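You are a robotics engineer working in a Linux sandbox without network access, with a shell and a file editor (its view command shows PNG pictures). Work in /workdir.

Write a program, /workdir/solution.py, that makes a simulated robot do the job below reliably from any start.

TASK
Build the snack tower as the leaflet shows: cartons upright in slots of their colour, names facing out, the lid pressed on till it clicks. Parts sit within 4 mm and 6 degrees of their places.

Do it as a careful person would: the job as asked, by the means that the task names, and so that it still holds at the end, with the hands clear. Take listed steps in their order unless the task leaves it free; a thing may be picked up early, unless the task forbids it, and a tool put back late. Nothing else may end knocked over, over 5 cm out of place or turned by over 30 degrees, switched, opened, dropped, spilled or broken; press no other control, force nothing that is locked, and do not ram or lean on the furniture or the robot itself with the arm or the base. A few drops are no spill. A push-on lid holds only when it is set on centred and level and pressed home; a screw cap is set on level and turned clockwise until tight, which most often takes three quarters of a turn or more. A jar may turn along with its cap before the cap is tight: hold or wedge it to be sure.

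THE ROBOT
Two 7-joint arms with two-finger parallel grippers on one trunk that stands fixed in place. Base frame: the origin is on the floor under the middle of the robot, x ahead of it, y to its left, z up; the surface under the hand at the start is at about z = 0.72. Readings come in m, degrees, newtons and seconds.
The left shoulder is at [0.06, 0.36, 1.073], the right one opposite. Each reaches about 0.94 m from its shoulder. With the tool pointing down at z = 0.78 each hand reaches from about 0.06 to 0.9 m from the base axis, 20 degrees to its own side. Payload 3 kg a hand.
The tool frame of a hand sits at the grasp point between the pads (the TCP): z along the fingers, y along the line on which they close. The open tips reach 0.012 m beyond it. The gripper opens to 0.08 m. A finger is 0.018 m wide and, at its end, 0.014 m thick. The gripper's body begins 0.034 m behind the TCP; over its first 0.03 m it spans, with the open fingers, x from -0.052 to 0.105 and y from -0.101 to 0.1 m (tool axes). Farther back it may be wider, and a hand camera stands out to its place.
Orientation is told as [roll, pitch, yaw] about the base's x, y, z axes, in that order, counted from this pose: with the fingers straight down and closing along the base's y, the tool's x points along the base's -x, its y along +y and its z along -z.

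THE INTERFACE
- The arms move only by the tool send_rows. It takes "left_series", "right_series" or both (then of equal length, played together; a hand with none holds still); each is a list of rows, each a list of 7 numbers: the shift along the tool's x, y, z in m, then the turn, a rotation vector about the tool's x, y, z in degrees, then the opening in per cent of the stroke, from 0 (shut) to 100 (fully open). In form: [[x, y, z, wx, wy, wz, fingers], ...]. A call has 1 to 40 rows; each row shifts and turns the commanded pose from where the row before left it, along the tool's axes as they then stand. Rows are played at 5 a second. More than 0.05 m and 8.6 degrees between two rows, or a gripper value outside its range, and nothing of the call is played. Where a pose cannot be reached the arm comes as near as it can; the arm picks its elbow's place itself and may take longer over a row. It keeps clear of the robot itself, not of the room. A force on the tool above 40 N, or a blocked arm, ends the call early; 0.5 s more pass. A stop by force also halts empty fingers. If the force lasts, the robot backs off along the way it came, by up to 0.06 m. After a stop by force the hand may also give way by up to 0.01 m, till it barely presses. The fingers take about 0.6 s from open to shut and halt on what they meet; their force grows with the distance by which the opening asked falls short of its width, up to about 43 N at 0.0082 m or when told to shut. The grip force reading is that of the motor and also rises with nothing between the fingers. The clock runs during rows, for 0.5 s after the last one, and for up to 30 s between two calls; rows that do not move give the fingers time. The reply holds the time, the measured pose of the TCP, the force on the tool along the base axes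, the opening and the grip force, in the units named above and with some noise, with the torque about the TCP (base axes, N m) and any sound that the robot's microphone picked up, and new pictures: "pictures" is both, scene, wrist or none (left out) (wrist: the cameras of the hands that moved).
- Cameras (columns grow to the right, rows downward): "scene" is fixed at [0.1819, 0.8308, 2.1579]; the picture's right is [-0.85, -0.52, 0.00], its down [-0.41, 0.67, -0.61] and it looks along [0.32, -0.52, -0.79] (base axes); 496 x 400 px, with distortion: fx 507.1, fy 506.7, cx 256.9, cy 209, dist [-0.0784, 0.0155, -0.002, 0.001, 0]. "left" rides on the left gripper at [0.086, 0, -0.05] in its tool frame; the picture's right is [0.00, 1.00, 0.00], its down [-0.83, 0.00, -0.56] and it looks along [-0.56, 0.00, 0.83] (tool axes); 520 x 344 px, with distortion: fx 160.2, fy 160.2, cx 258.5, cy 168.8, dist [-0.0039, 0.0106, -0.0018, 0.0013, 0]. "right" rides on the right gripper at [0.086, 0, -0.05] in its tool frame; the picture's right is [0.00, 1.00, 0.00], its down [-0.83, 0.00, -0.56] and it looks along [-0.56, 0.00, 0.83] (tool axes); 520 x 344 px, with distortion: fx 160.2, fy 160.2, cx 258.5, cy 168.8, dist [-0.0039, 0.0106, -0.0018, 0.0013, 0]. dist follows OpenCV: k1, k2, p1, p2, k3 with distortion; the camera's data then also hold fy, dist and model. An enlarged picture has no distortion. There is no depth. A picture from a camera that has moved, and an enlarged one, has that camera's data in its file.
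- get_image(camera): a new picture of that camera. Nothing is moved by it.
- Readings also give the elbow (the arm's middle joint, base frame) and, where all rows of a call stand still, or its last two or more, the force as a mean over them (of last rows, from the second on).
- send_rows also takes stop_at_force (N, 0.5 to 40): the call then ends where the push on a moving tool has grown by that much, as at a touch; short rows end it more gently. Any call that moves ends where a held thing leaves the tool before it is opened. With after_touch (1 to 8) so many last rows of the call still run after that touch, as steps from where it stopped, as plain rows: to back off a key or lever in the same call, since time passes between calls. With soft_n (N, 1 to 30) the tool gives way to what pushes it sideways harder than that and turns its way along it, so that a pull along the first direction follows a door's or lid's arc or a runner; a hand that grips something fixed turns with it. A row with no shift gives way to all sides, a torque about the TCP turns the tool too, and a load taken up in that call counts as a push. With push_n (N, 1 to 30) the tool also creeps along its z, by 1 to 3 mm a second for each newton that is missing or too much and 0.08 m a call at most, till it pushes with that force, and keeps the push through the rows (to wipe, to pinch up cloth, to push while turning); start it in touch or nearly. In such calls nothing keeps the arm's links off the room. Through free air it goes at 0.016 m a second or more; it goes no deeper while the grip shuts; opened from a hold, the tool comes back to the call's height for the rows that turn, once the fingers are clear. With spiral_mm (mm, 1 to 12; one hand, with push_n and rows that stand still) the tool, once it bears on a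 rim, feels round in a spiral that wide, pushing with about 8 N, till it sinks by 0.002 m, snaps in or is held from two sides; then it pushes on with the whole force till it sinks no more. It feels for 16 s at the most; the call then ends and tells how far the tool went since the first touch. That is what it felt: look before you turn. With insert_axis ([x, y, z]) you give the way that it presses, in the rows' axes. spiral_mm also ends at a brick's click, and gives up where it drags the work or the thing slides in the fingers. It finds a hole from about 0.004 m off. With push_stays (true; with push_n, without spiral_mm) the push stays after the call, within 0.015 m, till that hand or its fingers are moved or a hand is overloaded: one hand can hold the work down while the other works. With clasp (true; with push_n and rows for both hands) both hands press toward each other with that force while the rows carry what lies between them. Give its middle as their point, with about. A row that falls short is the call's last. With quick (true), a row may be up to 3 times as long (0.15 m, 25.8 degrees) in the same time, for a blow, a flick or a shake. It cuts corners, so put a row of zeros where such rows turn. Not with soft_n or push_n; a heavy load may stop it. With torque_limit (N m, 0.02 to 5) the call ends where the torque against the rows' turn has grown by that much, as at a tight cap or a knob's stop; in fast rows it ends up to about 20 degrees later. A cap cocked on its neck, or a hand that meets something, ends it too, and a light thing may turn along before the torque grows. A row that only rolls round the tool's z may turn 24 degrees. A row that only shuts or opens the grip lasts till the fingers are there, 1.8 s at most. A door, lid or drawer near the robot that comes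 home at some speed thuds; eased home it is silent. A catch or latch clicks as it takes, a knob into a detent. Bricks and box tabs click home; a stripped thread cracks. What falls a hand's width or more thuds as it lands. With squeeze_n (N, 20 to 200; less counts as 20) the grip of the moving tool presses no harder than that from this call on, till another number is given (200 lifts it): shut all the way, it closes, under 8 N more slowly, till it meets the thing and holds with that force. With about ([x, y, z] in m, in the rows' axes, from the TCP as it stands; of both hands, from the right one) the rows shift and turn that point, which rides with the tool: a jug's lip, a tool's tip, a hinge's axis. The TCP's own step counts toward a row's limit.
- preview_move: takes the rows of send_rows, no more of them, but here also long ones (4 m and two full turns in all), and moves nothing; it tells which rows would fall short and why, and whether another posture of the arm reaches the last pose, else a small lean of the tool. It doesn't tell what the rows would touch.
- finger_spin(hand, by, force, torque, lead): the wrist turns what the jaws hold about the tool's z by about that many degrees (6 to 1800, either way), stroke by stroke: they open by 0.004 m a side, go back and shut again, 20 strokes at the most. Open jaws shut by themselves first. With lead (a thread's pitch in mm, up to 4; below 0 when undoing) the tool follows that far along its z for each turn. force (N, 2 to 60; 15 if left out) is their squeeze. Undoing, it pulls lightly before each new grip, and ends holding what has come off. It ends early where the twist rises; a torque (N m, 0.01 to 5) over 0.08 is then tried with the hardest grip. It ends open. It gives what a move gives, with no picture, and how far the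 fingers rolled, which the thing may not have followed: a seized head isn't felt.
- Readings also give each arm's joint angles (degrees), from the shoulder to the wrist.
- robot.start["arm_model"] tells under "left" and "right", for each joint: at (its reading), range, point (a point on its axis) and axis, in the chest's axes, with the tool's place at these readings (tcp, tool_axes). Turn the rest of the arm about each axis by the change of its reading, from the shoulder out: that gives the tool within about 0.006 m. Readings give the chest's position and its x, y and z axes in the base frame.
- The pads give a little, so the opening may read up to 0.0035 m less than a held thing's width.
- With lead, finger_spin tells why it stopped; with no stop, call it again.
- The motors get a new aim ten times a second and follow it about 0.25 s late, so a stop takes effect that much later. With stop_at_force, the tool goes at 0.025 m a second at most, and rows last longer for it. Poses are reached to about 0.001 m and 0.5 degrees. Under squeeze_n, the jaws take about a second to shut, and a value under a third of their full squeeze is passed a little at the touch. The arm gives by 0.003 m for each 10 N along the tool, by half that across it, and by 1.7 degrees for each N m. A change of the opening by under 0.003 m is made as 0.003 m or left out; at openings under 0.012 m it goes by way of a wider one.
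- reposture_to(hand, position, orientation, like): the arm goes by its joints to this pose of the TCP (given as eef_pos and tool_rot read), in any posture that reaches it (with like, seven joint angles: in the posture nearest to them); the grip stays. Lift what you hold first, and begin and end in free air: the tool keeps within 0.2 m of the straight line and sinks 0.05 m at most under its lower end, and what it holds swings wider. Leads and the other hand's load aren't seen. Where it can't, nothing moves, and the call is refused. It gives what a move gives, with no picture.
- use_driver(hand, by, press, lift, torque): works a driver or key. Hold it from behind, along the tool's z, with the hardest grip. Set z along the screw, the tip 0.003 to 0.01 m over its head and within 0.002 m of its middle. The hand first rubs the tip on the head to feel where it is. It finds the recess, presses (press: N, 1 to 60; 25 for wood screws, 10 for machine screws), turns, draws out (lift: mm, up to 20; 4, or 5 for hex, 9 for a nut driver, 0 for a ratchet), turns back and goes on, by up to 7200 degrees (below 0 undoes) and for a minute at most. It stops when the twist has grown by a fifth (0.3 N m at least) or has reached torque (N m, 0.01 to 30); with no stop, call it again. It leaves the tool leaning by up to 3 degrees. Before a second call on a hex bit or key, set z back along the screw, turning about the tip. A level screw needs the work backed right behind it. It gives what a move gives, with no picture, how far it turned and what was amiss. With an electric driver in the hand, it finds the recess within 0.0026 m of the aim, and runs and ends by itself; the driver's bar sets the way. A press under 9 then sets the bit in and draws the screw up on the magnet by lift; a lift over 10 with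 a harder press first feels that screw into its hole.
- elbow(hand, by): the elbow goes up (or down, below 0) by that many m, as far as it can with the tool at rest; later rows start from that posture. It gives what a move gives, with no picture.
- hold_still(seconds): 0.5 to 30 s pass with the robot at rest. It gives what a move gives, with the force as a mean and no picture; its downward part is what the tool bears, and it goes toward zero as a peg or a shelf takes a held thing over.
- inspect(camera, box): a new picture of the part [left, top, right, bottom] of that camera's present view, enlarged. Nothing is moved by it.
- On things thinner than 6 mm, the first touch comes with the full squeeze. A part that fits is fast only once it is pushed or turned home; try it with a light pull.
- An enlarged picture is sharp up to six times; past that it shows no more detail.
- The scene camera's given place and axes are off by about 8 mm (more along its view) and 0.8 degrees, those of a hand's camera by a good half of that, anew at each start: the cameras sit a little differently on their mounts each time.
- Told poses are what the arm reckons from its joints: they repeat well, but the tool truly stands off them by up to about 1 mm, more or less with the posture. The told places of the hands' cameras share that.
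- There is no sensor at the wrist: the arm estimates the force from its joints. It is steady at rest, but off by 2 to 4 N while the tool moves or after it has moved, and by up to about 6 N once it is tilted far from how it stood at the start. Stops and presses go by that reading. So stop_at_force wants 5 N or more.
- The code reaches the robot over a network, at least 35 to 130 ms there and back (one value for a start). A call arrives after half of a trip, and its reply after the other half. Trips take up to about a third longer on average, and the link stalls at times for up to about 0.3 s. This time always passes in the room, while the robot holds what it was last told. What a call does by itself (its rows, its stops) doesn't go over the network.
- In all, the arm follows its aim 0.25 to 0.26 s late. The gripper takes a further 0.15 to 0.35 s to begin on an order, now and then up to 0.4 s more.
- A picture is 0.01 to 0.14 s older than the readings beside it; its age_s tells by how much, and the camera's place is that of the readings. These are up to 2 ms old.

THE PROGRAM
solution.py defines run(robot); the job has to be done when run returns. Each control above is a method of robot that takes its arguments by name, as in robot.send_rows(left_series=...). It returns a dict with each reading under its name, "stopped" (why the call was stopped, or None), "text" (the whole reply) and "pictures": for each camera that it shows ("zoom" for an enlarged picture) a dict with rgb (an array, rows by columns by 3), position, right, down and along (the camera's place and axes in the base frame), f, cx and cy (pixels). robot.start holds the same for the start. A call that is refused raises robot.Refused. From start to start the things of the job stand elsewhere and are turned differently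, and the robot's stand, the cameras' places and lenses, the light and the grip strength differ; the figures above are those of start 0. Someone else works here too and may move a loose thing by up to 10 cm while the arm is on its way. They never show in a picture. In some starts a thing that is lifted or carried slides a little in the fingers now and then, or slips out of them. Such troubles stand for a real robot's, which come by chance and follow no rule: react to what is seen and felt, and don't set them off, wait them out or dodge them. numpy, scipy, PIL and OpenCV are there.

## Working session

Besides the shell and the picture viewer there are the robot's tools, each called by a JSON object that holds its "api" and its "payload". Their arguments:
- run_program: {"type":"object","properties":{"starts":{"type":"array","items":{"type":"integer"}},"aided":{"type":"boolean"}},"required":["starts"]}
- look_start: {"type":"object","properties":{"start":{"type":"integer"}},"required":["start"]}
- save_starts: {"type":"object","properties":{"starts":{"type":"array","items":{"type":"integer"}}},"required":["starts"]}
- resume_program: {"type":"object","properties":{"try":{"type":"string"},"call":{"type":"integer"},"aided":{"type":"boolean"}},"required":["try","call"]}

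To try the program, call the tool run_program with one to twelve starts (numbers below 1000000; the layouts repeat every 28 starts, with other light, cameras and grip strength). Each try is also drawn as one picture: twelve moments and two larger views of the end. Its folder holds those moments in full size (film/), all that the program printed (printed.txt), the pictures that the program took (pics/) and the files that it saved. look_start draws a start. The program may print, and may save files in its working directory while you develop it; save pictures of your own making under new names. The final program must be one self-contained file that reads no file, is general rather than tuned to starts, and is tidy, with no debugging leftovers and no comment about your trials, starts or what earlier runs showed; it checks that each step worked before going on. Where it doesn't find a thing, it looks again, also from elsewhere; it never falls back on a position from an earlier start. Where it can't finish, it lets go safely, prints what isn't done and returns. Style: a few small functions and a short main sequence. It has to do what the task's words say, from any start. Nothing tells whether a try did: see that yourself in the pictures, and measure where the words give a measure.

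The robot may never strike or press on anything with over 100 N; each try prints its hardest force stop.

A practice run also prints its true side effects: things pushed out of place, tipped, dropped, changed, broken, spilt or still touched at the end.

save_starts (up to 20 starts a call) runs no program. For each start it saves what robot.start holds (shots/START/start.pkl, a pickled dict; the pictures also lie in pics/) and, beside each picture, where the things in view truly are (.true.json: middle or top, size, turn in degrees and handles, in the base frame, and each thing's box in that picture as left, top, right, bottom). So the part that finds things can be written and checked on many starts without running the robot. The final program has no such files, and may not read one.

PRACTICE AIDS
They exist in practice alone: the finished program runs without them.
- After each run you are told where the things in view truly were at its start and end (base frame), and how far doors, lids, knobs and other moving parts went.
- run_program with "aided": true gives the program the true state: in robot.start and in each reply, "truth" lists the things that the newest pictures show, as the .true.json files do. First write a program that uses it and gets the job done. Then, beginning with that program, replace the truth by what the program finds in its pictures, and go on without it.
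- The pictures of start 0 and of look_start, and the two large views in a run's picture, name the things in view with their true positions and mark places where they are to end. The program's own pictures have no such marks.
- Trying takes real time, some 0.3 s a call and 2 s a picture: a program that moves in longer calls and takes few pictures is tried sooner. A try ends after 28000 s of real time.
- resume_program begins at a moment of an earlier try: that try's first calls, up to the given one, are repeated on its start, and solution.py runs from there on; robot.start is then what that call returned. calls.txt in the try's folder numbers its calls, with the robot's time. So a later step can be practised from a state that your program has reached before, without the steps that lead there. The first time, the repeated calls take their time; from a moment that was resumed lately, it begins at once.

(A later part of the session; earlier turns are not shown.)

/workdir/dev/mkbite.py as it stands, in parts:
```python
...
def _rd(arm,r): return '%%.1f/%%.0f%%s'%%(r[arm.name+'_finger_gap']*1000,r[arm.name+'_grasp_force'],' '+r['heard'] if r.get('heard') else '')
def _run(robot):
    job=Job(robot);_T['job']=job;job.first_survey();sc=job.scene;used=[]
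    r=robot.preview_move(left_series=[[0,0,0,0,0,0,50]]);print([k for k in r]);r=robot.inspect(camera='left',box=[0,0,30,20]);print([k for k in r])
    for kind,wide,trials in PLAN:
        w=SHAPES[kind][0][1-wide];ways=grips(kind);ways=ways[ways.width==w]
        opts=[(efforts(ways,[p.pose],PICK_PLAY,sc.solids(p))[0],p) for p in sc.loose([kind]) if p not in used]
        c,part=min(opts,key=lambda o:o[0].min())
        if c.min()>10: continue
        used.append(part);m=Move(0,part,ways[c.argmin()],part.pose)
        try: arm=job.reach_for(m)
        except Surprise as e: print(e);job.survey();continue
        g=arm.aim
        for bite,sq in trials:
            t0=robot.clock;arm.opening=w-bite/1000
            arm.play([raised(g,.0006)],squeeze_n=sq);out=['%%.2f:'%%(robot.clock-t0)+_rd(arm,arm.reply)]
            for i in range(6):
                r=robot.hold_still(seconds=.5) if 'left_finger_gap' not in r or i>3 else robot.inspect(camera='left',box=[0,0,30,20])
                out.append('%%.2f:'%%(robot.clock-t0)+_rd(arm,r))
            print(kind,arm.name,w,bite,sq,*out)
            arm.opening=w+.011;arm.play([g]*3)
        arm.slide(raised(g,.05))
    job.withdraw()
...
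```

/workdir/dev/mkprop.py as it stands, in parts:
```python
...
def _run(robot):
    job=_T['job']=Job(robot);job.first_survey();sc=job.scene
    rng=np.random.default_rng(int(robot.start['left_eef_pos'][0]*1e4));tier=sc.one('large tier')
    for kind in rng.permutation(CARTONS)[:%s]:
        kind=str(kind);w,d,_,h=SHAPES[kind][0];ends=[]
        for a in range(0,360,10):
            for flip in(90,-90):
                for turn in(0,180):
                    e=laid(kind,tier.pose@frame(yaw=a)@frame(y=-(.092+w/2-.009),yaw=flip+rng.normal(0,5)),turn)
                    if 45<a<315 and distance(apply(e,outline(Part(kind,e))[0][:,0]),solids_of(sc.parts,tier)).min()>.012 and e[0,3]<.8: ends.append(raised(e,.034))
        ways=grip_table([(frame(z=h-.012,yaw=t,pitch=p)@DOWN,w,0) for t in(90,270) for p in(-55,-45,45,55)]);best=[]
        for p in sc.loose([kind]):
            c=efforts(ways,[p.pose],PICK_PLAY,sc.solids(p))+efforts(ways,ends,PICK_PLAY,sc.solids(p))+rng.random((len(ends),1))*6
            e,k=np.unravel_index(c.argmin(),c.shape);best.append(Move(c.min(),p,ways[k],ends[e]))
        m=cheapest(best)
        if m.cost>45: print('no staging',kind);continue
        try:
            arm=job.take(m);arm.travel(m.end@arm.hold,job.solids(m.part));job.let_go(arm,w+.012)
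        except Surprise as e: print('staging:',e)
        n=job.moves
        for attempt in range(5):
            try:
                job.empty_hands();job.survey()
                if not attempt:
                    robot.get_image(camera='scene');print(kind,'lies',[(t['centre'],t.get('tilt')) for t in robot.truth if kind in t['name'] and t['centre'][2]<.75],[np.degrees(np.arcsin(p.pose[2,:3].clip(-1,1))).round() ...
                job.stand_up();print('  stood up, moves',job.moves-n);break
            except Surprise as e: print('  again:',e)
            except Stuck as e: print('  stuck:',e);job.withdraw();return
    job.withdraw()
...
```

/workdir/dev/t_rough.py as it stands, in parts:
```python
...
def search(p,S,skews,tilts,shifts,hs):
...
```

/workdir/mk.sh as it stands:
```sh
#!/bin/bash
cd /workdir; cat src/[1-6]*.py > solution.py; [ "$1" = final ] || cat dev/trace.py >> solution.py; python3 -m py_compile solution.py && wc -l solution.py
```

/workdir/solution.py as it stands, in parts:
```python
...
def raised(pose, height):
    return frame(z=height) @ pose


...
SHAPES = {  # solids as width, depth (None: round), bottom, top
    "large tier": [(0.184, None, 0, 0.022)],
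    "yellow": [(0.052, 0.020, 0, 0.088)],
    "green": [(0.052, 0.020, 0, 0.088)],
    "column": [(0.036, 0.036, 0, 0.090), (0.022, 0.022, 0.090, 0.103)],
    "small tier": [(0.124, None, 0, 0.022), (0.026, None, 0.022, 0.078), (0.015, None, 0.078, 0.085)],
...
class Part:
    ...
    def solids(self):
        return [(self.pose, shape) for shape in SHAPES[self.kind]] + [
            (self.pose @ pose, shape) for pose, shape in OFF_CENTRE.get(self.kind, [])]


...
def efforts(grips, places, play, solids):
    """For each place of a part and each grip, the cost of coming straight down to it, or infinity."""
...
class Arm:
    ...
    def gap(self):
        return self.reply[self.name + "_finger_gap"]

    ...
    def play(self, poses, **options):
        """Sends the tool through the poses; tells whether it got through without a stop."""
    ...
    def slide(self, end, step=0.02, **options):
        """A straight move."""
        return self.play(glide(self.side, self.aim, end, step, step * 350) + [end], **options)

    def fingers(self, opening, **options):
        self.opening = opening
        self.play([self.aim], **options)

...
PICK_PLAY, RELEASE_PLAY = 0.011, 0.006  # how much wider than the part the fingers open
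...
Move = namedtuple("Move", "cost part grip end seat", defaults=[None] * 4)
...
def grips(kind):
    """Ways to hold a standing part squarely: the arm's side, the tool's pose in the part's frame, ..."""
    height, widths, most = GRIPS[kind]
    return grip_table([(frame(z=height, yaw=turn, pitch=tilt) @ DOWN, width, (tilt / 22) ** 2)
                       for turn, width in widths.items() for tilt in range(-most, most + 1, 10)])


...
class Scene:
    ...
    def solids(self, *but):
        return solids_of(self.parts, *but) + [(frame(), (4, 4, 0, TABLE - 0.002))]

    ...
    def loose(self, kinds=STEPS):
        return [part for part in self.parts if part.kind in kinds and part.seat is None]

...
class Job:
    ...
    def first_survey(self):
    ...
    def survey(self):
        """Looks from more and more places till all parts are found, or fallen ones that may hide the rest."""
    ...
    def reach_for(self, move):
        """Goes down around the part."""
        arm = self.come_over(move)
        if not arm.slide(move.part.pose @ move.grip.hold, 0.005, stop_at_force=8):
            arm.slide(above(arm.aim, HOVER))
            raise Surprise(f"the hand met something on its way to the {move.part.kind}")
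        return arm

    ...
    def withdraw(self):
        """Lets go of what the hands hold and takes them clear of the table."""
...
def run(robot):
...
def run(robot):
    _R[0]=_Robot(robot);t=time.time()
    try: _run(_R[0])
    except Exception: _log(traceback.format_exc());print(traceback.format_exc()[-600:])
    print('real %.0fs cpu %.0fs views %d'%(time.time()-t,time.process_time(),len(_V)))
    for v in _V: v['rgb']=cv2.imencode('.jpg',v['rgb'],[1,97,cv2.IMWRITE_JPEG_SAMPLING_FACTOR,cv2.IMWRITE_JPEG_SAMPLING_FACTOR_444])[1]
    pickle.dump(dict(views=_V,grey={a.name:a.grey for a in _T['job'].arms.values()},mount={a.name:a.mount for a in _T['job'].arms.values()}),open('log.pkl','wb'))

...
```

{"api": "run_program", "payload": {"starts": [23,0]}}

```text
start 23: the program ran to its end; ended at 106 s after 41 calls; force stops 0; side effects: st column is still touched; picture: runs/070_start23/film.png
truly, at the start (base frame, m): large round tier middle [0.795, 0.05, 0.731], turned -90.0 degrees; yellow wafer carton middle [0.744, 0.186, 0.764], turned 179.0 degrees; green cracker carton middle [0.788, 0.231, 0.764], turned -174.0 degrees; yellow wafer carton middle [0.589, 0.037, 0.764], turned 141.0 degrees; green cracker carton middle [0.766, 0.292, 0.764], turned 148.0 degrees; yellow wafer carton middle [0.673, 0.187, 0.764], turned -40.0 degrees; green cracker carton middle [0.575, 0.29, 0.764], turned 79.0 degrees; gold square column middle [0.685, 0.254, 0.771], turned -175.0 degrees; small round tier middle [0.821, -0.181, 0.762], turned -82.0 degrees; purple sweet carton middle [0.65, 0.037, 0.755], turned 93.0 degrees; purple sweet carton middle [0.597, -0.322, 0.755], turned 170.0 degrees; purple sweet carton middle [0.845, -0.326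, 0.755], turned -44.0 degrees; purple sweet carton middle [0.579, -0.031, 0.755], turned 177.0 degrees; pink thank-you topper middle [0.676, -0.245, 0.78], turned -90.0 degrees; round lid with gold knob middle [0.677, -0.121, 0.738], turned -92.0 degrees; banknote on a skewer middle [0.652, -0.4, 0.849], turned -90.0 degrees
truly, at the end (base frame, m): large round tier middle [0.795, 0.05, 0.731], turned -90.0 degrees; yellow wafer carton middle [0.744, 0.186, 0.764], turned 179.0 degrees; green cracker carton middle [0.788, 0.231, 0.764], turned -174.0 degrees; yellow wafer carton middle [0.589, 0.037, 0.764], turned 141.0 degrees; green cracker carton middle [0.766, 0.292, 0.764], turned 148.0 degrees; yellow wafer carton middle [0.673, 0.187, 0.764], turned -40.0 degrees; green cracker carton middle [0.575, 0.29, 0.764], turned 79.0 degrees; gold square column middle [0.685, 0.254, 0.772], turned -175.0 degrees; small round tier middle [0.821, -0.181, 0.762], turned -82.0 degrees; purple sweet carton middle [0.65, 0.037, 0.755], turned 93.0 degrees; purple sweet carton middle [0.597, -0.322, 0.755], turned 170.0 degrees; purple sweet carton middle [0.845, -0.326, 0.755], turned -44.0 degrees; purple sweet carton middle [0.579, -0.031, 0.755], turned 177.0 degrees; pink thank-you topper middle [0.676, -0.245, 0.78], turned -90.0 degrees; round lid with gold knob middle [0.677, -0.121, 0.738], turned -92.0 degrees; banknote on a skewer middle [0.592, -0.445, 0.849], turned -90.0 degrees
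['stopped', 'text', 'every row is in reach', 'pictures']
['stopped', 'text', '15.82 times; it has an f, cx and cy of its own', 'pictures']
Traceback (most recent call last):
  File "solution.py", line 1684, in run
    try: _run(_R[0])
         ~~~~^^^^^^^
  File "solution.py", line 1709, in _run
    out.append('%.2f:'%(robot.clock-t0)+_rd(arm,r))
                                        ~~~^^^^^^^
  File "solution.py", line 1691, in _rd
    def _rd(arm,r): return '%.1f/%.0f%s'%(r[arm.name+'_finger_gap']*1000,r[arm.name+'_grasp_force'],' '+r['heard'] if r.get('heard') else '')
                                          ~^^^^^^^^^^^^^^^^^^^^^^^^
KeyError: 'left_finger_gap'

real 97s cpu 24s views 15

start 0: the program ran to its end; ended at 106 s after 41 calls; force stops 0; side effects: st column is still touched; picture: runs/070_start0/film.png
truly, at the start (base frame, m): large round tier middle [0.796, -0.07, 0.731], turned -90.0 degrees; yellow wafer carton middle [0.611, -0.099, 0.764], turned -27.0 degrees; green cracker carton middle [0.803, 0.101, 0.764], turned 75.0 degrees; yellow wafer carton middle [0.573, 0.053, 0.764], turned 17.0 degrees; green cracker carton middle [0.697, 0.152, 0.764], turned -85.0 degrees; yellow wafer carton middle [0.58, 0.126, 0.764], turned 138.0 degrees; green cracker carton middle [0.889, 0.108, 0.764], turned 76.0 degrees; gold square column middle [0.624, -0.012, 0.771], turned 75.0 degrees; small round tier middle [0.835, -0.293, 0.762], turned -76.0 degrees; purple sweet carton middle [0.598, 0.221, 0.755], turned 129.0 degrees; purple sweet carton middle [0.614, -0.374, 0.755], turned -19.0 degrees; purple sweet carton middle [0.57, -0.237, 0.755], turned -124.0 degrees; purple sweet carton middle [0.724, -0.35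, 0.755], turned 150.0 degrees; pink thank-you topper middle [0.676, -0.345, 0.78], turned -90.0 degrees; round lid with gold knob middle [0.684, -0.234, 0.738], turned -94.0 degrees; banknote on a skewer middle [0.652, -0.5, 0.849], turned -90.0 degrees
truly, at the end (base frame, m): large round tier middle [0.796, -0.07, 0.731], turned -90.0 degrees; yellow wafer carton middle [0.611, -0.099, 0.764], turned -27.0 degrees; green cracker carton middle [0.803, 0.101, 0.764], turned 75.0 degrees; yellow wafer carton middle [0.573, 0.053, 0.764], turned 17.0 degrees; green cracker carton middle [0.697, 0.152, 0.764], turned -85.0 degrees; yellow wafer carton middle [0.58, 0.126, 0.764], turned 138.0 degrees; green cracker carton middle [0.889, 0.108, 0.764], turned 76.0 degrees; gold square column middle [0.624, -0.012, 0.772], turned 75.0 degrees; small round tier middle [0.835, -0.293, 0.762], turned -76.0 degrees; purple sweet carton middle [0.598, 0.221, 0.755], turned 129.0 degrees; purple sweet carton middle [0.614, -0.374, 0.755], turned -19.0 degrees; purple sweet carton middle [0.57, -0.237, 0.755], turned -124.0 degrees; purple sweet carton middle [0.724, -0.35, 0.755], turned 150.0 degrees; pink thank-you topper middle [0.676, -0.345, 0.78], turned -90.0 degrees; round lid with gold knob middle [0.684, -0.234, 0.738], turned -94.0 degrees; banknote on a skewer middle [0.592, -0.545, 0.849], turned -90.0 degrees
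['stopped', 'text', 'every row is in reach', 'pictures']
['stopped', 'text', '15.82 times; it has an f, cx and cy of its own', 'pictures']
Traceback (most recent call last):
  File "solution.py", line 1684, in run
    try: _run(_R[0])
         ~~~~^^^^^^^
  File "solution.py", line 1709, in _run
    out.append('%.2f:'%(robot.clock-t0)+_rd(arm,r))
                                        ~~~^^^^^^^
  File "solution.py", line 1691, in _rd
    def _rd(arm,r): return '%.1f/%.0f%s'%(r[arm.name+'_finger_gap']*1000,r[arm.name+'_grasp_force'],' '+r['heard'] if r.get('heard') else '')
                                          ~^^^^^^^^^^^^^^^^^^^^^^^^
KeyError: 'left_finger_gap'

real 95s cpu 22s views 15
```

```bash
cd /workdir && python3 - <<'EOF'
s=open('dev/mkbite.py').read()
s=s.replace("""    r=robot.preview_move(left_series=[[0,0,0,0,0,0,50]]);print([k for k in r]);r=robot.inspect(camera='left',box=[0,0,30,20]);print([k for k in r])
""","")
s=s.replace(" if 'left_finger_gap' not in r or i>3 else robot.inspect(camera='left',box=[0,0,30,20])","").replace("out.append('%%.2f:'%%(robot.clock-t0)+_rd(arm,r))","out.append(_rd(arm,r))").replace("range(6)","range(5)")
open('dev/mkbite.py','w').write(s)
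EOF
python3 dev/mkbite.py "[('column',1,[(.5,200),(1,200),(1.5,200),(2,200),(3,200),(4.5,200),(1.5,20),(2,20)]),('purple',1,[(1,200),(1.5,200),(2,200),(3,200)]),('yellow',1,[(3,200),(2.5,200),(1,200),(1.5,200),(2,200),(2,20)]),('green',1,[(3,20),(2.5,20),(1,20),(1.5,20),(2,20)])]"
```

```text
1688 solution.py
```

{"api": "run_program", "payload": {"starts": [23,0]}}

```text
start 23: the program ran to its end; ended at 338 s after 219 calls; force stops 0; side effects: none; picture: runs/071_start23/film.png
truly, at the start (base frame, m): large round tier middle [0.795, 0.05, 0.731], turned -90.0 degrees; yellow wafer carton middle [0.744, 0.186, 0.764], turned 179.0 degrees; green cracker carton middle [0.788, 0.231, 0.764], turned -174.0 degrees; yellow wafer carton middle [0.589, 0.037, 0.764], turned 141.0 degrees; green cracker carton middle [0.766, 0.292, 0.764], turned 148.0 degrees; yellow wafer carton middle [0.673, 0.187, 0.764], turned -40.0 degrees; green cracker carton middle [0.575, 0.29, 0.764], turned 79.0 degrees; gold square column middle [0.685, 0.254, 0.771], turned -175.0 degrees; small round tier middle [0.821, -0.181, 0.762], turned -82.0 degrees; purple sweet carton middle [0.65, 0.037, 0.755], turned 93.0 degrees; purple sweet carton middle [0.597, -0.322, 0.755], turned 170.0 degrees; purple sweet carton middle [0.845, -0.326, 0.755], turned -44.0 degrees; purple sweet carton middle [0.579, -0.031, 0.755], turned 177.0 degrees; pink thank-you topper middle [0.676, -0.245, 0.78], turned -90.0 degrees; round lid with gold knob middle [0.677, -0.121, 0.738], turned -92.0 degrees; banknote on a skewer middle [0.652, -0.4, 0.849], turned -90.0 degrees
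truly, at the end (base frame, m): large round tier middle [0.795, 0.05, 0.731], turned -90.0 degrees; yellow wafer carton middle [0.744, 0.186, 0.764], turned 179.0 degrees; green cracker carton middle [0.787, 0.231, 0.764], turned -173.0 degrees; yellow wafer carton middle [0.589, 0.037, 0.764], turned 143.0 degrees; green cracker carton middle [0.766, 0.292, 0.764], turned 148.0 degrees; yellow wafer carton middle [0.673, 0.187, 0.764], turned -40.0 degrees; green cracker carton middle [0.575, 0.29, 0.764], turned 79.0 degrees; gold square column middle [0.686, 0.253, 0.772], turned -175.0 degrees; small round tier middle [0.821, -0.181, 0.762], turned -82.0 degrees; purple sweet carton middle [0.65, 0.038, 0.755], turned 94.0 degrees; purple sweet carton middle [0.597, -0.322, 0.755], turned 170.0 degrees; purple sweet carton middle [0.845, -0.326, 0.755], turned -44.0 degrees; purple sweet carton middle [0.579, -0.031, 0.755], turned 177.0 degrees; pink thank-you topper middle [0.676, -0.245, 0.78], turned -90.0 degrees; round lid with gold knob middle [0.677, -0.121, 0.738], turned -92.0 degrees; banknote on a skewer middle [0.592, -0.445, 0.849], turned -90.0 degrees
column left 0.036 0.5 200 2.10:36.0/45 36.0/45 36.0/45 36.0/46 36.0/45 36.0/45
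column left 0.036 1 200 1.40:36.0/18 36.0/18 36.0/18 36.0/18 36.0/18 36.0/18
column left 0.036 1.5 200 1.20:36.0/19 36.0/18 36.0/18 36.0/18 36.0/18 36.0/18
column left 0.036 2 200 1.00:36.0/18 36.0/19 36.0/18 36.0/18 36.0/18 36.0/19
column left 0.036 3 200 1.00:36.0/23 36.0/22 36.0/22 36.0/22 36.0/22 36.0/23
column left 0.036 4.5 200 1.40:36.0/36 36.0/36 36.0/36 36.0/36 36.0/36 36.0/36
column left 0.036 1.5 20 1.30:36.0/18 36.0/17 36.0/18 36.0/18 36.0/18 36.0/18
column left 0.036 2 20 1.30:36.0/18 36.0/18 36.0/18 36.0/18 36.0/18 36.0/18
purple right 0.038 1 200 1.90:35.7/0 35.7/0 35.7/0 35.7/0 35.7/0 35.7/0
purple right 0.038 1.5 200 1.30:36.8/0 36.8/0 36.8/0 36.8/0 36.8/0 36.8/0
purple right 0.038 2 200 1.30:35.7/0 35.7/0 35.7/0 35.7/0 35.7/0 35.7/0
purple right 0.038 3 200 1.30:35.6/4 35.6/4 35.6/3 35.6/4 35.6/4 35.6/3
yellow right 0.052 3 200 1.20:50.6/9 50.6/9 50.6/9 50.6/9 50.6/9 50.6/9
yellow right 0.052 2.5 200 1.20:50.4/9 50.4/10 50.4/10 50.4/9 50.4/9 50.4/10
yellow right 0.052 1 200 1.20:51.0/6 51.0/6 51.0/6 51.0/7 51.0/6 51.0/6
yellow right 0.052 1.5 200 1.40:50.6/7 50.6/7 50.6/7 50.6/7 50.6/7 50.6/7
yellow right 0.052 2 200 1.30:51.0/6 51.0/5 51.0/6 51.0/5 51.0/6 51.0/6
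yellow right 0.052 2 20 1.40:51.0/5 51.0/5 51.0/6 51.0/4 51.0/5 51.0/4
green left 0.052 3 20 1.50:50.1/10 50.1/11 50.1/10 50.1/10 50.1/10 50.1/10
green left 0.052 2.5 20 1.70:50.3/8 50.3/8 50.3/8 50.3/8 50.3/7 50.3/8
green left 0.052 1 20 1.40:51.2/3 51.2/4 51.2/3 51.2/3 51.2/3 51.2/3
green left 0.052 1.5 20 1.30:51.0/3 51.0/4 51.0/4 51.0/4 51.0/4 51.0/4
green left 0.052 2 20 1.60:50.3/8 50.3/8 50.3/8 50.3/8 50.3/8 50.3/7
real 289s cpu 24s views 18

start 0: the program ran to its end; ended at 344 s after 217 calls; force stops 0; side effects: none; picture: runs/071_start0/film.png
truly, at the start (base frame, m): large round tier middle [0.796, -0.07, 0.731], turned -90.0 degrees; yellow wafer carton middle [0.611, -0.099, 0.764], turned -27.0 degrees; green cracker carton middle [0.803, 0.101, 0.764], turned 75.0 degrees; yellow wafer carton middle [0.573, 0.053, 0.764], turned 17.0 degrees; green cracker carton middle [0.697, 0.152, 0.764], turned -85.0 degrees; yellow wafer carton middle [0.58, 0.126, 0.764], turned 138.0 degrees; green cracker carton middle [0.889, 0.108, 0.764], turned 76.0 degrees; gold square column middle [0.624, -0.012, 0.771], turned 75.0 degrees; small round tier middle [0.835, -0.293, 0.762], turned -76.0 degrees; purple sweet carton middle [0.598, 0.221, 0.755], turned 129.0 degrees; purple sweet carton middle [0.614, -0.374, 0.755], turned -19.0 degrees; purple sweet carton middle [0.57, -0.237, 0.755], turned -124.0 degrees; purple sweet carton middle [0.724, -0.35, 0.755], turned 150.0 degrees; pink thank-you topper middle [0.676, -0.345, 0.78], turned -90.0 degrees; round lid with gold knob middle [0.684, -0.234, 0.738], turned -94.0 degrees; banknote on a skewer middle [0.652, -0.5, 0.849], turned -90.0 degrees
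truly, at the end (base frame, m): large round tier middle [0.796, -0.07, 0.731], turned -90.0 degrees; yellow wafer carton middle [0.609, -0.098, 0.764], turned -27.0 degrees; green cracker carton middle [0.804, 0.103, 0.764], turned 75.0 degrees; yellow wafer carton middle [0.573, 0.053, 0.764], turned 17.0 degrees; green cracker carton middle [0.697, 0.152, 0.764], turned -85.0 degrees; yellow wafer carton middle [0.58, 0.126, 0.764], turned 138.0 degrees; green cracker carton middle [0.889, 0.108, 0.764], turned 76.0 degrees; gold square column middle [0.621, -0.012, 0.772], turned 75.0 degrees; small round tier middle [0.835, -0.293, 0.762], turned -76.0 degrees; purple sweet carton middle [0.598, 0.221, 0.755], turned 131.0 degrees; purple sweet carton middle [0.614, -0.374, 0.755], turned -19.0 degrees; purple sweet carton middle [0.57, -0.237, 0.755], turned -124.0 degrees; purple sweet carton middle [0.724, -0.35, 0.755], turned 150.0 degrees; pink thank-you topper middle [0.676, -0.345, 0.78], turned -90.0 degrees; round lid with gold knob middle [0.684, -0.234, 0.738], turned -94.0 degrees; banknote on a skewer middle [0.592, -0.545, 0.849], turned -90.0 degrees
column left 0.036 0.5 200 1.30:35.8/43 35.8/43 35.8/43 35.8/43 35.8/43 35.8/43
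column left 0.036 1 200 1.40:35.8/18 35.8/17 35.8/17 35.8/17 35.8/17 35.8/17
column left 0.036 1.5 200 1.40:35.8/17 35.8/17 35.8/17 35.8/17 35.8/18 35.8/17
column left 0.036 2 200 1.10:35.8/17 35.8/17 35.8/17 35.8/17 35.8/17 35.8/17
column left 0.036 3 200 1.30:36.2/18 36.2/18 36.2/18 36.2/17 36.2/17 36.2/17
column left 0.036 4.5 200 1.20:35.8/22 35.8/21 35.8/21 35.8/22 35.8/21 35.8/21
column left 0.036 1.5 20 2.00:35.8/17 35.8/17 35.8/17 35.8/17 35.8/16 35.8/17
column left 0.036 2 20 1.80:35.8/17 35.8/18 35.8/17 35.8/17 35.8/18 35.8/17
purple left 0.038 1 200 1.10:38.1/5 38.1/5 38.1/5 38.1/5 38.1/5 38.1/5
purple left 0.038 1.5 200 1.30:38.1/8 37.8/7 37.8/8 37.8/8 37.8/8 37.8/8
purple left 0.038 2 200 1.30:37.8/8 37.8/7 37.8/8 37.8/8 37.8/8 37.8/8
purple left 0.038 3 200 1.30:37.4/11 37.4/11 37.4/12 37.4/12 37.4/10 37.4/12
yellow right 0.052 3 200 1.20:50.6/6 50.6/7 50.6/7 50.6/7 50.6/6 50.6/6
yellow right 0.052 2.5 200 0.90:50.9/5 50.9/6 50.9/5 50.9/5 50.9/5 50.9/5
yellow right 0.052 1 200 1.00:51.5/2 51.5/3 51.5/3 51.5/3 51.5/2 51.5/3
yellow right 0.052 1.5 200 1.20:51.2/4 51.2/3 51.2/3 51.2/4 51.2/4 51.2/3
yellow right 0.052 2 200 1.20:51.2/4 51.2/4 51.2/4 51.2/4 51.2/4 51.2/3
yellow right 0.052 2 20 1.30:51.2/4 51.2/4 51.2/4 51.2/4 51.2/4 51.2/4
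green left 0.052 3 20 1.80:50.6/6 50.6/8 50.6/7 50.6/7 50.6/7 50.6/8
green left 0.052 2.5 20 1.30:50.9/5 50.9/6 50.9/6 50.9/6 50.9/5 50.9/5
green left 0.052 1 20 1.20:51.5/3 51.5/2 51.5/2 51.5/2 51.5/2 51.5/3
green left 0.052 1.5 20 1.30:51.2/4 51.2/4 51.2/3 51.2/3 51.2/4 51.2/3
green left 0.052 2 20 1.30:51.2/4 51.2/4 51.2/4 51.2/4 51.2/4 51.2/4
real 295s cpu 26s views 18
```

```bash
cd /workdir && cat > dev/gaps.py <<'EOF'
import re,glob,collections
for f in sorted(glob.glob('runs/0[3-6]*/log.txt')):
    if not 31<=int(f[5:8])<=67: continue
    out=collections.defaultdict(list);cur=None
    for l in open(f):
        m=re.search(r' take (yellow|green|purple) .* w(\d+) ',l)
        if m: cur=m.group(2);st=0;continue
        if ' take ' in l or 'RAISED' in l: cur=None
        if cur and (' put_in ' in l or ' put_down ' in l): st=1
        m=re.search(r'view \d+ .* gap ([\d.]+)',l)
        if m and cur and st: out[cur].append(round(float(m.group(1))*1000-int(cur)+4.5,1));cur=None
    if out: print(f[5:-8],'  '.join('w%s %s'%(k,' '.join(map(str,v))) for k,v in sorted(out.items()) if k in('16','20','38','52')))
EOF
python3 dev/gaps.py
```

```text
031_start57 w20 2.5 2.5 3.4 2.3 2.5 3.6  w38 3.9 3.9 4.1 3.9
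031_start58 w20 3.1 3.7 3.3 3.3 3.7  w38 3.9 3.9 3.9 3.9  w52 2.7
031_start61 w20 2.8 2.4 2.4 2.4 2.4  w52 2.4
031_start63 w20 3.7 3.5 3.5 3.0  w38 3.7 3.7 3.7 3.9  w52 2.7 2.7
032_start56 w52 1.9 1.9 1.9
032_start59 w52 2.4
032_start67 w38 3.6  w52 2.0
033_start84 w16 4.3  w20 2.8 3.1 2.6  w38 3.9 3.9 3.9 4.6  w52 2.3 1.8 2.6 2.4
033_start85 w20 3.7 3.7 3.7 3.7 3.7  w38 3.9 3.9 3.9 3.9  w52 2.7
033_start86 w20 2.1 3.7 2.1 2.3 3.5  w38 3.9 3.9 3.9 4.1  w52 2.3
033_start87 w20 2.5 2.2 0.2 -0.4 1.9 2.2 2.2 2.2 2.2 2.2 2.2 2.2 2.2 2.2 2.2 2.2 2.2 0.2 -3.3 -3.3 -3.6 -3.6 -3.3 -3.6 -3.3 -3.6 -3.6 -3.3 -3.3 -3.3 -3.3 -3.3 -3.6 -3.6 -3.3 -3.6 -3.3  w52 1.8 1.8 1.5
033_start88 w20 3.5 3.5 3.7 3.7  w38 4.2 3.9 3.9 3.9  w52 2.7 2.9 2.7
033_start89 w16 4.1  w20 3.4 3.1 2.7 2.9 2.9  w38 3.8 3.8 4.0 3.8  w52 2.4
033_start90 w20 3.6 3.6 4.0 3.6 3.6  w38 3.9 3.9 4.3 3.9  w52 2.8
033_start91 w20 3.7 3.7 3.7 3.5  w38 3.9 3.9 3.9 3.9  w52 2.7 2.7
033_start92 w16 4.3  w20 3.6 2.9 3.6 3.2 2.9  w38 3.9 3.9 3.9 3.9  w52 2.5
033_start93 w20 3.7 3.7 3.7 3.7 3.7 3.7  w38 4.0 4.0 4.0 4.6
033_start94 w16 4.3  w20 3.6 3.2 3.6 3.2 3.6  w38 3.9 3.9 3.9 3.9  w52 2.5
033_start95 w16 4.1  w20 3.1 3.7 3.7 2.9  w38 3.9 3.7 3.9 3.7  w52 2.5 2.5
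034_start115 w16 4.2  w20 3.1 3.1 2.8 2.8 3.1  w38 3.9 3.9 3.9 3.9  w52 2.7 2.7
034_start84 w16 4.3  w20 2.8 3.1 2.6  w38 3.9 4.3 3.9 4.7  w52 2.3 1.8 2.8 2.4
034_start87 w16 4.2  w20 2.5 1.9 1.9 1.9 1.9  w38 3.6 3.6 3.6 3.6  w52 1.5 1.5
034_start88 w20 3.5 3.7 3.5  w38 3.9 3.9 3.9 3.9  w52 2.9 2.9 2.7
036_start14 w16 4.2  w20 3.5 3.3 3.0 3.3  w38 3.8 3.8 3.9 3.9  w52 2.5 2.4
036_start15 w20 3.5 3.3 3.3 2.8 3.4  w38 3.7 3.9 3.7 3.7  w52 2.5
036_start19 w20 2.9 2.3 2.9  w38 3.8 3.8 3.8 3.8  w52 1.9 2.2 2.2
037_start42 w16 4.1  w20 3.7 3.7 3.0 3.7  w38 3.7 3.7 3.7 3.7  w52 2.8 3.0
037_start43 w20 2.8 2.8 2.5 2.2 2.8 2.2  w38 3.7 3.7 3.7 3.7  w52 2.0 2.3
037_start44 w16 4.2  w20 2.4 2.4 2.1 2.7 1.9  w38 3.7 3.7 3.7 3.7  w52 1.8
037_start45 w20 2.3 3.5 2.5 3.5  w38 3.9 3.7 3.9 3.9  w52 1.7 2.5 2.5
037_start47 w20 3.6 3.6 3.6  w38 4.1 4.1 4.1 4.1  w52 2.7 2.7 3.3
037_start48 w16 4.2 4.2 4.2  w20 3.1 3.2 3.0 3.0 2.8 3.2  w38 3.8 3.8 3.8 3.8
048_start225 w20 3.6 3.2 3.2 3.2 3.6  w38 4.3 4.3 3.9 3.9  w52 2.5
051_start197 w16 4.1 4.1  w38 3.9 3.9 3.9
053_start172 w20 3.3 3.1 2.7  w38 4.3 3.7 3.7 3.7  w52 2.5 2.5 1.7
055_start172 w20 2.9 2.7 2.7  w38 4.1 3.7 3.7 3.7  w52 2.3 2.3 2.1
056_start172 w52 2.3 2.1 2.3
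065_start11 w20 3.3  w52 2.6
065_start193 w38 3.3
065_start2 w16 4.2 4.2 4.2 4.2 4.2 4.2 4.2 4.2 4.2 4.2 4.2 4.2 4.2 4.2 4.2 4.2 4.2 4.2 4.2 4.2 4.2 4.2 4.2 4.2 4.2 4.2 4.2 4.2 4.2 4.2 4.2 4.2 4.2 4.2 4.2 4.2 4.2 4.2 4.2 4.2  w38 3.9 3.9 3.9 3.9 3.9 3.9 3.9
065_start7 w16 4.1  w20 3.0 2.7 2.7 2.7 2.7 2.7 2.7 2.7 2.7 2.7 2.7 2.7 2.7 2.7 2.7 2.7 2.7 2.7 2.7 2.7 2.7 2.7 2.7 2.7 2.7 2.7 2.7 2.7 2.7 2.7 2.4 2.4 2.7 2.7 2.7 2.7 2.7 2.7 2.7  w38 3.9  w52 2.2 1.9 2.2
066_start16 w38 3.6 3.6  w52 2.2
066_start2 w16 4.2  w52 2.4 2.7 2.7 2.4 2.7
066_start20 w38 3.3 3.7 3.6 3.5 3.5 3.7 3.6 3.7 3.7 3.5 3.5 3.3 3.6 3.7 3.5 3.3 3.7 3.5 3.7 3.5 3.5 3.5 3.3 3.5 3.6 3.5 3.5 3.5 3.5 3.6 3.5 3.5 3.7 3.5 3.6 3.5 3.5 3.5 3.5 3.7 3.5 3.3 3.6 3.5 3.6  w52 2.2 2.2
066_start24 w20 2.3  w38 3.2 3.2 3.5 3.5 3.5 3.5 3.5 3.5 3.5 3.5 3.5 3.5 3.5 3.5 3.5 3.5 3.5 3.5 3.5 3.5 3.5 3.5 3.5 3.5 3.5 3.5 3.5 3.5 3.5 3.5 3.5 3.5 3.5 3.5 3.5 3.5 3.5 3.5 3.5 3.5 3.5 3.5 3.5  w52 1.9 1.9
066_start5 w52 1.5
066_start7 w52 1.9
067_start0 w16 4.2  w20 2.7 3.1 2.7 2.7  w38 3.9 4.3 3.9 3.9  w52 2.1 2.7 2.7 2.7
067_start12 w20 3.3 3.3 2.9 2.9 3.1  w38 3.7 3.9 3.7 3.7  w52 2.5
067_start15 w20 3.7 3.3 3.3 2.8 3.1  w38 3.7 3.7 3.7 3.7  w52 2.6
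067_start18 w16 4.1  w20 3.2 3.4 3.6 3.0  w38 4.3 3.9 3.9  w52 2.7 2.7
067_start21 w20 2.3 2.1 1.7 1.7 1.7 2.1 2.3 2.3  w38 3.9 3.7 3.7 3.7  w52 1.7
067_start23 w20 1.8 1.8
067_start26 w20 3.4 3.7 3.4 3.7  w38 3.9 3.9 3.9 3.9  w52 2.8 2.8
067_start3 w16 4.1  w20 3.5 3.4 3.0 3.0 3.4  w38 3.9 3.9 3.9 3.9  w52 2.7 2.7
067_start6 w20 3.7 3.7 2.8 3.6 2.3  w52 2.4
067_start9 w20 3.7 3.7 3.7 3.7 3.7 3.7 3.7  w38 3.9 3.9 3.9 3.9  w52 2.8
```

```bash
cd /workdir && cat > dev/mkbite.py <<'EOF'
# practice program: gap and force for a sweep of openings
import subprocess,sys
subprocess.run('/workdir/mk.sh')
open('/workdir/solution.py','a').write('''
PLAN=%s
def _rd(arm): r=arm.reply;return '%%.1f/%%.0f%%s'%%((arm.gap()-arm.opening)*1000,r[arm.name+'_grasp_force'],' '+r['heard'] if r.get('heard') else '')
def _run(robot):
    job=Job(robot);_T['job']=job;job.first_survey();sc=job.scene;used=[]
    for kind,wide,sq,trials in PLAN:
        w=SHAPES[kind][0][1-wide];ways=grips(kind);ways=ways[ways.width==w]
        opts=[(efforts(ways,[p.pose],PICK_PLAY,sc.solids(p))[0],p) for p in sc.loose([kind]) if p not in used]
        c,part=min(opts,key=lambda o:o[0].min())
        if c.min()>10: continue
        used.append(part);m=Move(0,part,ways[c.argmin()],part.pose)
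        try: arm=job.reach_for(m)
        except Surprise as e: print(e);job.survey();continue
        g=arm.aim;out=[];arm.heard=''
        for bite in trials:
            t0=robot.clock;arm.fingers(w-bite/1000,squeeze_n=sq);out.append('[%%g %%.1fs]'%%(bite,robot.clock-t0)+_rd(arm))
            arm.play([g]*5);out.append(_rd(arm))
            arm.fingers(w+.011)
            if 'crack' in arm.heard: break
        print(kind,arm.name,w,sq,*out)
        arm.slide(raised(g,.05))
    job.withdraw()
'''%sys.argv[1])
EOF
python3 dev/mkbite.py "[('column',1,200,[2,1.2,1,.8,.6,.5,.4,.2,0,.5]),('purple',1,20,[3,2,1.6,1.4,1.2,1,.8,.6,.4]),('yellow',1,20,[3,2.6,2.3,2,2,2,1.7,1.4,1,.6]),('green',1,20,[.6,1,1.4,1.7,2,2,2,2.3,2.6,3]),('yellow',1,20,[2]*6),('green',1,200,[2]*6),('yellow',0,20,[4.5]*6),('green',0,20,[3.5]*6)]"
```

```text
1688 solution.py
```

{"api": "run_program", "payload": {"starts": [23,0]}}

```text
start 23: the program ran to its end; ended at 405 s after 233 calls; force stops 0; side effects: st cracker1 broken; st cracker2 broken; st cracker3 broken; picture: runs/072_start23/film.png
truly, at the start (base frame, m): large round tier middle [0.795, 0.05, 0.731], turned -90.0 degrees; yellow wafer carton middle [0.744, 0.186, 0.764], turned 179.0 degrees; green cracker carton middle [0.788, 0.231, 0.764], turned -174.0 degrees; yellow wafer carton middle [0.589, 0.037, 0.764], turned 141.0 degrees; green cracker carton middle [0.766, 0.292, 0.764], turned 148.0 degrees; yellow wafer carton middle [0.673, 0.187, 0.764], turned -40.0 degrees; green cracker carton middle [0.575, 0.29, 0.764], turned 79.0 degrees; gold square column middle [0.685, 0.254, 0.771], turned -175.0 degrees; small round tier middle [0.821, -0.181, 0.762], turned -82.0 degrees; purple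 sweet carton middle [0.65, 0.037, 0.755], turned 93.0 degrees; purple sweet carton middle [0.597, -0.322, 0.755], turned 170.0 degrees; purple sweet carton middle [0.845, -0.326, 0.755], turned -44.0 degrees; purple sweet carton middle [0.579, -0.031, 0.755], turned 177.0 degrees; pink thank-you topper middle [0.676, -0.245, 0.78], turned -90.0 degrees; round lid with gold knob middle [0.677, -0.121, 0.738], turned -92.0 degrees; banknote on a skewer middle [0.652, -0.4, 0.849], turned -90.0 degrees
truly, at the end (base frame, m): large round tier middle [0.795, 0.05, 0.731], turned -90.0 degrees; yellow wafer carton middle [0.745, 0.186, 0.764], turned 180.0 degrees; green cracker carton middle [0.787, 0.231, 0.764], turned -173.0 degrees; yellow wafer carton middle [0.59, 0.037, 0.764], turned 141.0 degrees; green cracker carton middle [0.767, 0.291, 0.764], turned 148.0 degrees; yellow wafer carton middle [0.673, 0.187, 0.764], turned -39.0 degrees; green cracker carton middle [0.575, 0.29, 0.764], turned 79.0 degrees; gold square column middle [0.686, 0.253, 0.772], turned -175.0 degrees; small round tier middle [0.821, -0.181, 0.762], turned -82.0 degrees; purple sweet carton middle [0.651, 0.037, 0.755], turned 94.0 degrees; purple sweet carton middle [0.597, -0.322, 0.755], turned 170.0 degrees; purple sweet carton middle [0.845, -0.326, 0.755], turned -44.0 degrees; purple sweet carton middle [0.579, -0.031, 0.755], turned 177.0 degrees; pink thank-you topper middle [0.676, -0.245, 0.78], turned -90.0 degrees; round lid with gold knob middle [0.677, -0.121, 0.738], turned -92.0 degrees; banknote on a skewer middle [0.592, -0.445, 0.849], turned -90.0 degrees
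column left 0.036 200 [2 1.4s]2.0/18 2.0/18 [1.2 1.2s]1.2/18 1.2/18 [1 1.3s]1.0/18 1.0/18 [0.8 1.1s]0.8/18 0.8/18 [0.6 1.0s]0.6/18 0.6/18 [0.5 1.1s]0.5/0 0.5/0 [0.4 1.1s]0.4/0 0.4/0 [0.2 1.1s]0.2/0 0.3/0 [0 1.1s]0.1/0 0.0/0 [0.5 1.4s]0.5/4 0.5/4
purple right 0.038 20 [3 1.6s]2.3/17 2.3/18 [2 1.3s]1.6/9 1.6/9 [1.6 1.3s]1.2/7 1.2/8 [1.4 2.1s]1.0/6 1.1/6 [1.2 1.1s]0.9/5 0.9/5 [1 1.3s]0.7/4 0.7/5 [0.8 1.2s]0.5/4 0.5/4 [0.6 1.2s]0.0/11 0.0/11 [0.4 1.3s]0.4/2 0.4/2
yellow right 0.052 20 [3 1.7s]0.9/11 0.9/10 [2.6 2.1s]0.3/4 0.3/3 [2.3 1.6s]1.0/0 1.0/0 [2 1.5s]0.1/2 0.1/2 [2 1.6s]1.2/0 1.2/0 [2 1.4s]1.3/0 1.3/0 [1.7 1.3s]1.4/0 1.4/0 [1.4 5.2s]0.1/0 0.1/0 [1 1.4s]0.1/0 0.1/0 [0.6 1.1s]-0.3/0 -0.3/0
green left 0.052 20 [0.6 1.3s]-0.1/2 -0.1/1 [1 1.3s]0.3/3 0.3/2 [1.4 1.4s]0.5/3 0.5/4 [1.7 1.4s]0.7/3 0.7/4 [2 1.4s]0.3/8 0.3/8 [2 1.3s]0.4/8 0.4/8 [2 1.6s]0.4/7 0.4/7 [2.3 1.8s]-0.2/0 crack -0.2/0
yellow left 0.052 20 [2 1.3s]0.4/7 0.4/7 [2 1.6s]0.8/5 0.8/5 [2 1.4s]0.8/5 0.8/5 [2 1.3s]0.8/4 0.8/4 [2 1.6s]1.0/5 1.0/4 [2 1.6s]0.3/8 0.3/8
green left 0.052 200 [2 1.2s]-6.4/16 crack -0.3/0
yellow left 0.02 20 [4.5 1.8s]2.0/15 2.0/15 [4.5 1.6s]1.8/16 1.8/16 [4.5 1.4s]1.9/13 1.9/13 [4.5 1.3s]1.9/13 1.9/13 [4.5 1.3s]1.9/13 1.9/13 [4.5 1.4s]2.0/10 1.9/13
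green left 0.02 20 [3.5 1.4s]1.4/15 -0.2/0 crack
real 304s cpu 22s views 22

start 0: the program ran to its end; ended at 411 s after 242 calls; force stops 0; side effects: none; picture: runs/072_start0/film.png
truly, at the start (base frame, m): large round tier middle [0.796, -0.07, 0.731], turned -90.0 degrees; yellow wafer carton middle [0.611, -0.099, 0.764], turned -27.0 degrees; green cracker carton middle [0.803, 0.101, 0.764], turned 75.0 degrees; yellow wafer carton middle [0.573, 0.053, 0.764], turned 17.0 degrees; green cracker carton middle [0.697, 0.152, 0.764], turned -85.0 degrees; yellow wafer carton middle [0.58, 0.126, 0.764], turned 138.0 degrees; green cracker carton middle [0.889, 0.108, 0.764], turned 76.0 degrees; gold square column middle [0.624, -0.012, 0.771], turned 75.0 degrees; small round tier middle [0.835, -0.293, 0.762], turned -76.0 degrees; purple sweet carton middle [0.598, 0.221, 0.755], turned 129.0 degrees; purple sweet carton middle [0.614, -0.374, 0.755], turned -19.0 degrees; purple sweet carton middle [0.57, -0.237, 0.755], turned -124.0 degrees; purple sweet carton middle [0.724, -0.35, 0.755], turned 150.0 degrees; pink thank-you topper middle [0.676, -0.345, 0.78], turned -90.0 degrees; round lid with gold knob middle [0.684, -0.234, 0.738], turned -94.0 degrees; banknote on a skewer middle [0.652, -0.5, 0.849], turned -90.0 degrees
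truly, at the end (base frame, m): large round tier middle [0.796, -0.07, 0.731], turned -90.0 degrees; yellow wafer carton middle [0.611, -0.099, 0.764], turned -27.0 degrees; green cracker carton middle [0.804, 0.102, 0.764], turned 75.0 degrees; yellow wafer carton middle [0.573, 0.054, 0.764], turned 17.0 degrees; green cracker carton middle [0.696, 0.154, 0.764], turned -84.0 degrees; yellow wafer carton middle [0.58, 0.126, 0.764], turned 138.0 degrees; green cracker carton middle [0.889, 0.108, 0.764], turned 76.0 degrees; gold square column middle [0.623, -0.012, 0.772], turned 74.0 degrees; small round tier middle [0.835, -0.293, 0.762], turned -76.0 degrees; purple sweet carton middle [0.599, 0.222, 0.755], turned 130.0 degrees; purple sweet carton middle [0.614, -0.374, 0.755], turned -19.0 degrees; purple sweet carton middle [0.57, -0.237, 0.755], turned -124.0 degrees; purple sweet carton middle [0.724, -0.35, 0.755], turned 150.0 degrees; pink thank-you topper middle [0.676, -0.345, 0.78], turned -90.0 degrees; round lid with gold knob middle [0.684, -0.234, 0.738], turned -94.0 degrees; banknote on a skewer middle [0.592, -0.545, 0.849], turned -90.0 degrees
column left 0.036 200 [2 1.4s]1.8/17 1.8/17 [1.2 1.4s]1.0/17 1.0/17 [1 1.3s]0.8/17 0.8/18 [0.8 1.1s]0.6/17 0.6/17 [0.6 1.2s]0.4/17 0.4/17 [0.5 1.3s]0.3/43 0.3/43 [0.4 1.0s]0.2/0 0.2/0 [0.2 3.8s]0.0/1 0.0/0 [0 1.0s]0.2/0 0.2/0 [0.5 1.2s]0.3/4 0.3/4
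purple left 0.038 20 [3 1.8s]2.4/10 2.4/10 [2 1.6s]1.8/6 1.8/6 [1.6 1.4s]1.4/5 1.4/4 [1.4 1.4s]1.2/4 1.2/4 [1.2 1.2s]1.0/5 1.0/5 [1 1.4s]0.8/4 0.8/4 [0.8 1.2s]0.6/5 0.6/5 [0.6 1.4s]0.0/11 0.0/11 [0.4 1.4s]0.2/2 0.2/2
yellow right 0.052 20 [3 1.4s]1.6/8 1.6/8 [2.6 1.6s]1.5/6 1.5/6 [2.3 1.4s]1.2/5 1.2/5 [2 1.5s]0.9/4 0.9/5 [2 1.5s]0.9/4 0.9/4 [2 1.4s]0.6/7 -0.4/0 [1.7 1.4s]1.9/0 1.9/0 [1.4 1.6s]0.0/2 0.0/2 [1 1.4s]-0.1/1 -0.1/1 [0.6 1.2s]0.4/0 0.4/0
green left 0.052 20 [0.6 1.6s]-0.8/7 -0.8/7 [1 1.3s]0.2/3 0.2/3 [1.4 1.4s]1.6/0 1.6/0 [1.7 1.4s]0.6/4 0.6/4 [2 1.4s]0.9/4 0.9/4 [2 1.4s]0.9/5 0.9/4 [2 1.3s]0.9/4 0.9/5 [2.3 1.6s]0.9/7 0.9/7 [2.6 1.9s]1.2/8 1.2/8 [3 1.5s]1.6/6 1.6/7
yellow left 0.052 20 [2 1.3s]0.9/6 0.9/5 [2 1.3s]0.9/5 0.9/5 [2 1.3s]0.9/4 0.9/5 [2 1.3s]0.9/5 0.9/4 [2 1.3s]0.9/5 0.9/5 [2 1.3s]0.6/7 0.6/4
green left 0.052 200 [2 1.0s]0.9/6 0.9/6 [2 1.2s]0.9/4 0.9/5 [2 1.2s]0.9/4 0.9/5 [2 1.2s]0.9/4 0.9/5 [2 1.2s]0.9/4 0.9/4 [2 1.0s]0.9/4 0.9/4
yellow left 0.02 20 [4.5 1.5s]3.4/16 3.4/16 [4.5 1.7s]3.4/14 3.4/15 [4.5 1.5s]3.4/14 3.4/14 [4.5 1.5s]3.4/15 3.4/14 [4.5 1.7s]3.4/15 3.4/15 [4.5 1.6s]3.4/15 3.4/15
real 321s cpu 23s views 21
```

```bash
cd /workdir && cp final_v11.py solution.py && cat dev/t_stress.py; tail -5 /tmp/v11dev/s11.txt | cut -c1-250; ls dev
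```

```text
from common import *
import os
W=pickle.load(open('/workdir/dev/worlds28.pkl','rb'))
def say(m):
    t=np.degrees(np.arccos(min(1,-m.grip.hold[2,2])))
    return '%s%s%s:%s%.0f/%.1f'%(m.part.kind[0],'>' if m.seat is not None else '-ASIDE',m.seat if m.seat is not None else '','l' if m.grip.side>0 else 'r',t,m.cost)
def shove(sc,rng,kinds):
    for _ in range(50):
        L=sc.loose(kinds)
        if not L: return ''
        p=L[rng.integers(len(L))];a=rng.uniform(0,6.283);d=rng.uniform(.03,.1)
        q=frame(d*np.cos(a),d*np.sin(a))@p.pose@frame(yaw=rng.uniform(-20,20))
        rim=apply(q,outline(Part(p.kind,q))[0][:,0])
        if distance(rim,solids_of(sc.parts,p)).min()>.006 and cv2.pointPolygonTest(sc.ground,tuple(q[:2,3]),True)>-.05:
            p.pose=q;return 'SHOVE-%s'%p.kind[0]
    return ''
def save(sc,name): pickle.dump(([(p.kind,p.pose,p.seat) for p in sc.parts],sc.ground),open('/workdir/dev/fails/%s.pkl'%name,'wb'))
def restore(name):
    L,g=pickle.load(open('/workdir/dev/fails/%s.pkl'%name,'rb'));P=[]
    for k,p,s in L: q=Part(k,p);q.seat=s;q.read=True;P.append(q)
    sc=Scene(P);sc.ground=g;return sc
def go(sc,name,rng=None,when=(),keep=True):
    o=[];n=0
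    for k in STEPS:
        for i in range(14):
            if not sc.open_seats(k): break
            if n in when: o.append(shove(sc,rng,ORDER[1:-1]))
            n+=1
            m=sc.rescue(k) or sc.next_move(k)
            if m.cost==np.inf or i==13:
                if keep: save(sc,name)
                return o+['FAIL','LOOP' if i==13 else 'NOWAY',k]
            m.part.pose,m.part.seat=m.end if m.seat is None or k=='topper' else sc.open_seats(k)[m.seat],m.seat
            if m.seat is None or m.cost>5: o.append(say(m))
    return o
def sim(seed,shoves):
    rng=np.random.default_rng(seed);parts=[Part(k,p@frame(*rng.normal(0,.0007,2),0,rng.normal(0,.5))) for k,p in W[seed%28]]
    for p in parts: p.read=True
    sc=Scene(parts);o=[];tier=sc.one('large tier');m,hit=sc.tier_move()
    if m.part:
        o.append('DRAG%s%.0f'%(((m.end-tier.pose)[:2,3]*1000).round(),wrap(yaw_of(m.end)-yaw_of(tier.pose))))
        for p in hit:
            a=sc.aside(p,None,m.end,tier.solids())
            if a.cost==np.inf: return o+['FAIL hit']
            p.pose=a.end;o.append(say(a))
        tier.pose=m.end@frame(*rng.normal(0,.001,2),0,rng.normal(0,1))
    return o+go(sc,str(seed),rng,set(rng.integers(0,12,shoves)))
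if __name__=='__main__':
    os.makedirs('/workdir/dev/fails',exist_ok=True)
    for seed in eval(sys.argv[1]):
        t=time.time();print(seed,seed%28,*sim(seed,int(sys.argv[2])),'(%.0fs)'%(time.time()-t),flush=True)
23 23 DRAG[-30.   0.]-40 g-ASIDE:l10/1.8 p-ASIDE:r40/6.3 (9s)
24 24 p-ASIDE:r0/2.3 (2s)
25 25 p-ASIDE:r0/55.6 (2s)
26 26 DRAG[-30.  20.]0 (5s)
27 27 DRAG[-60.   0.]0 y-ASIDE:l35/4.0 (8s)
a172.py
a193.py
art.pkl
b172.py
b193.py
c193.py
collect.py
common.py
crop.py
d193.py
drop_test.py
e193.py
ed.py
f193.py
f193.txt
faces.pkl
faces2.pkl
fails
fails_old
fallen_data.py
fallen_found.pkl
g193.py
g193b.txt
gaps.py
geo.py
grip_test.py
h65.py
hand.py
i66.py
j66.py
k66.py
keep
l66.py
last.py
lg.sh
lv.py
m66.py
mkbite.py
mkdrag.py
mkdrop.py
mkprop.py
mkres.py
mkslip.py
mktopple.py
mkworlds.py
mkworlds28.py
mounts.pkl
n67.py
plan_test.py
prints.pkl
pv.py
r12.py
r12a.txt
r12b.txt
r13.py
r13a.txt
retries.py
s12.txt
sheet.py
showsurvey.py
slips.py
st12a.txt
t_15.py
t_19.py
t_art.py
t_art2.py
t_art3.py
t_cal.py
t_cal2.py
t_cal3.py
t_cam.py
t_cam2.py
t_col.py
t_det.py
t_draw.py
t_f27.py
t_face.py
t_face2.py
t_fail.py
t_fallen.py
t_fallen2.py
t_fallen3.py
t_fallen4.py
t_foot.py
t_ftop.py
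t_gap.py
t_hand.py
t_inhand.py
t_inhand2.py
t_inhand3.py
t_leaf.py
t_leaf2.py
t_list.py
t_ltop.py
t_map.py
t_miss.py
t_mount.py
t_perturb.py
t_pink.py
t_plan.py
t_print0.py
t_print1.py
t_print2.py
t_print3.py
t_probe.py
t_probe2.py
t_probe3.py
t_rack.py
t_redo.py
t_rival.py
t_rough.py
t_share.py
t_share2.py
t_standup.py
t_stress.py
t_survey.py
t_top.py
t_topple.py
t_tp.py
t_weak.py
t_why.py
t_x.py
t_y.py
top12.txt
topper_test.py
topples.pkl
trace.py
worlds.pkl
worlds28.pkl
```

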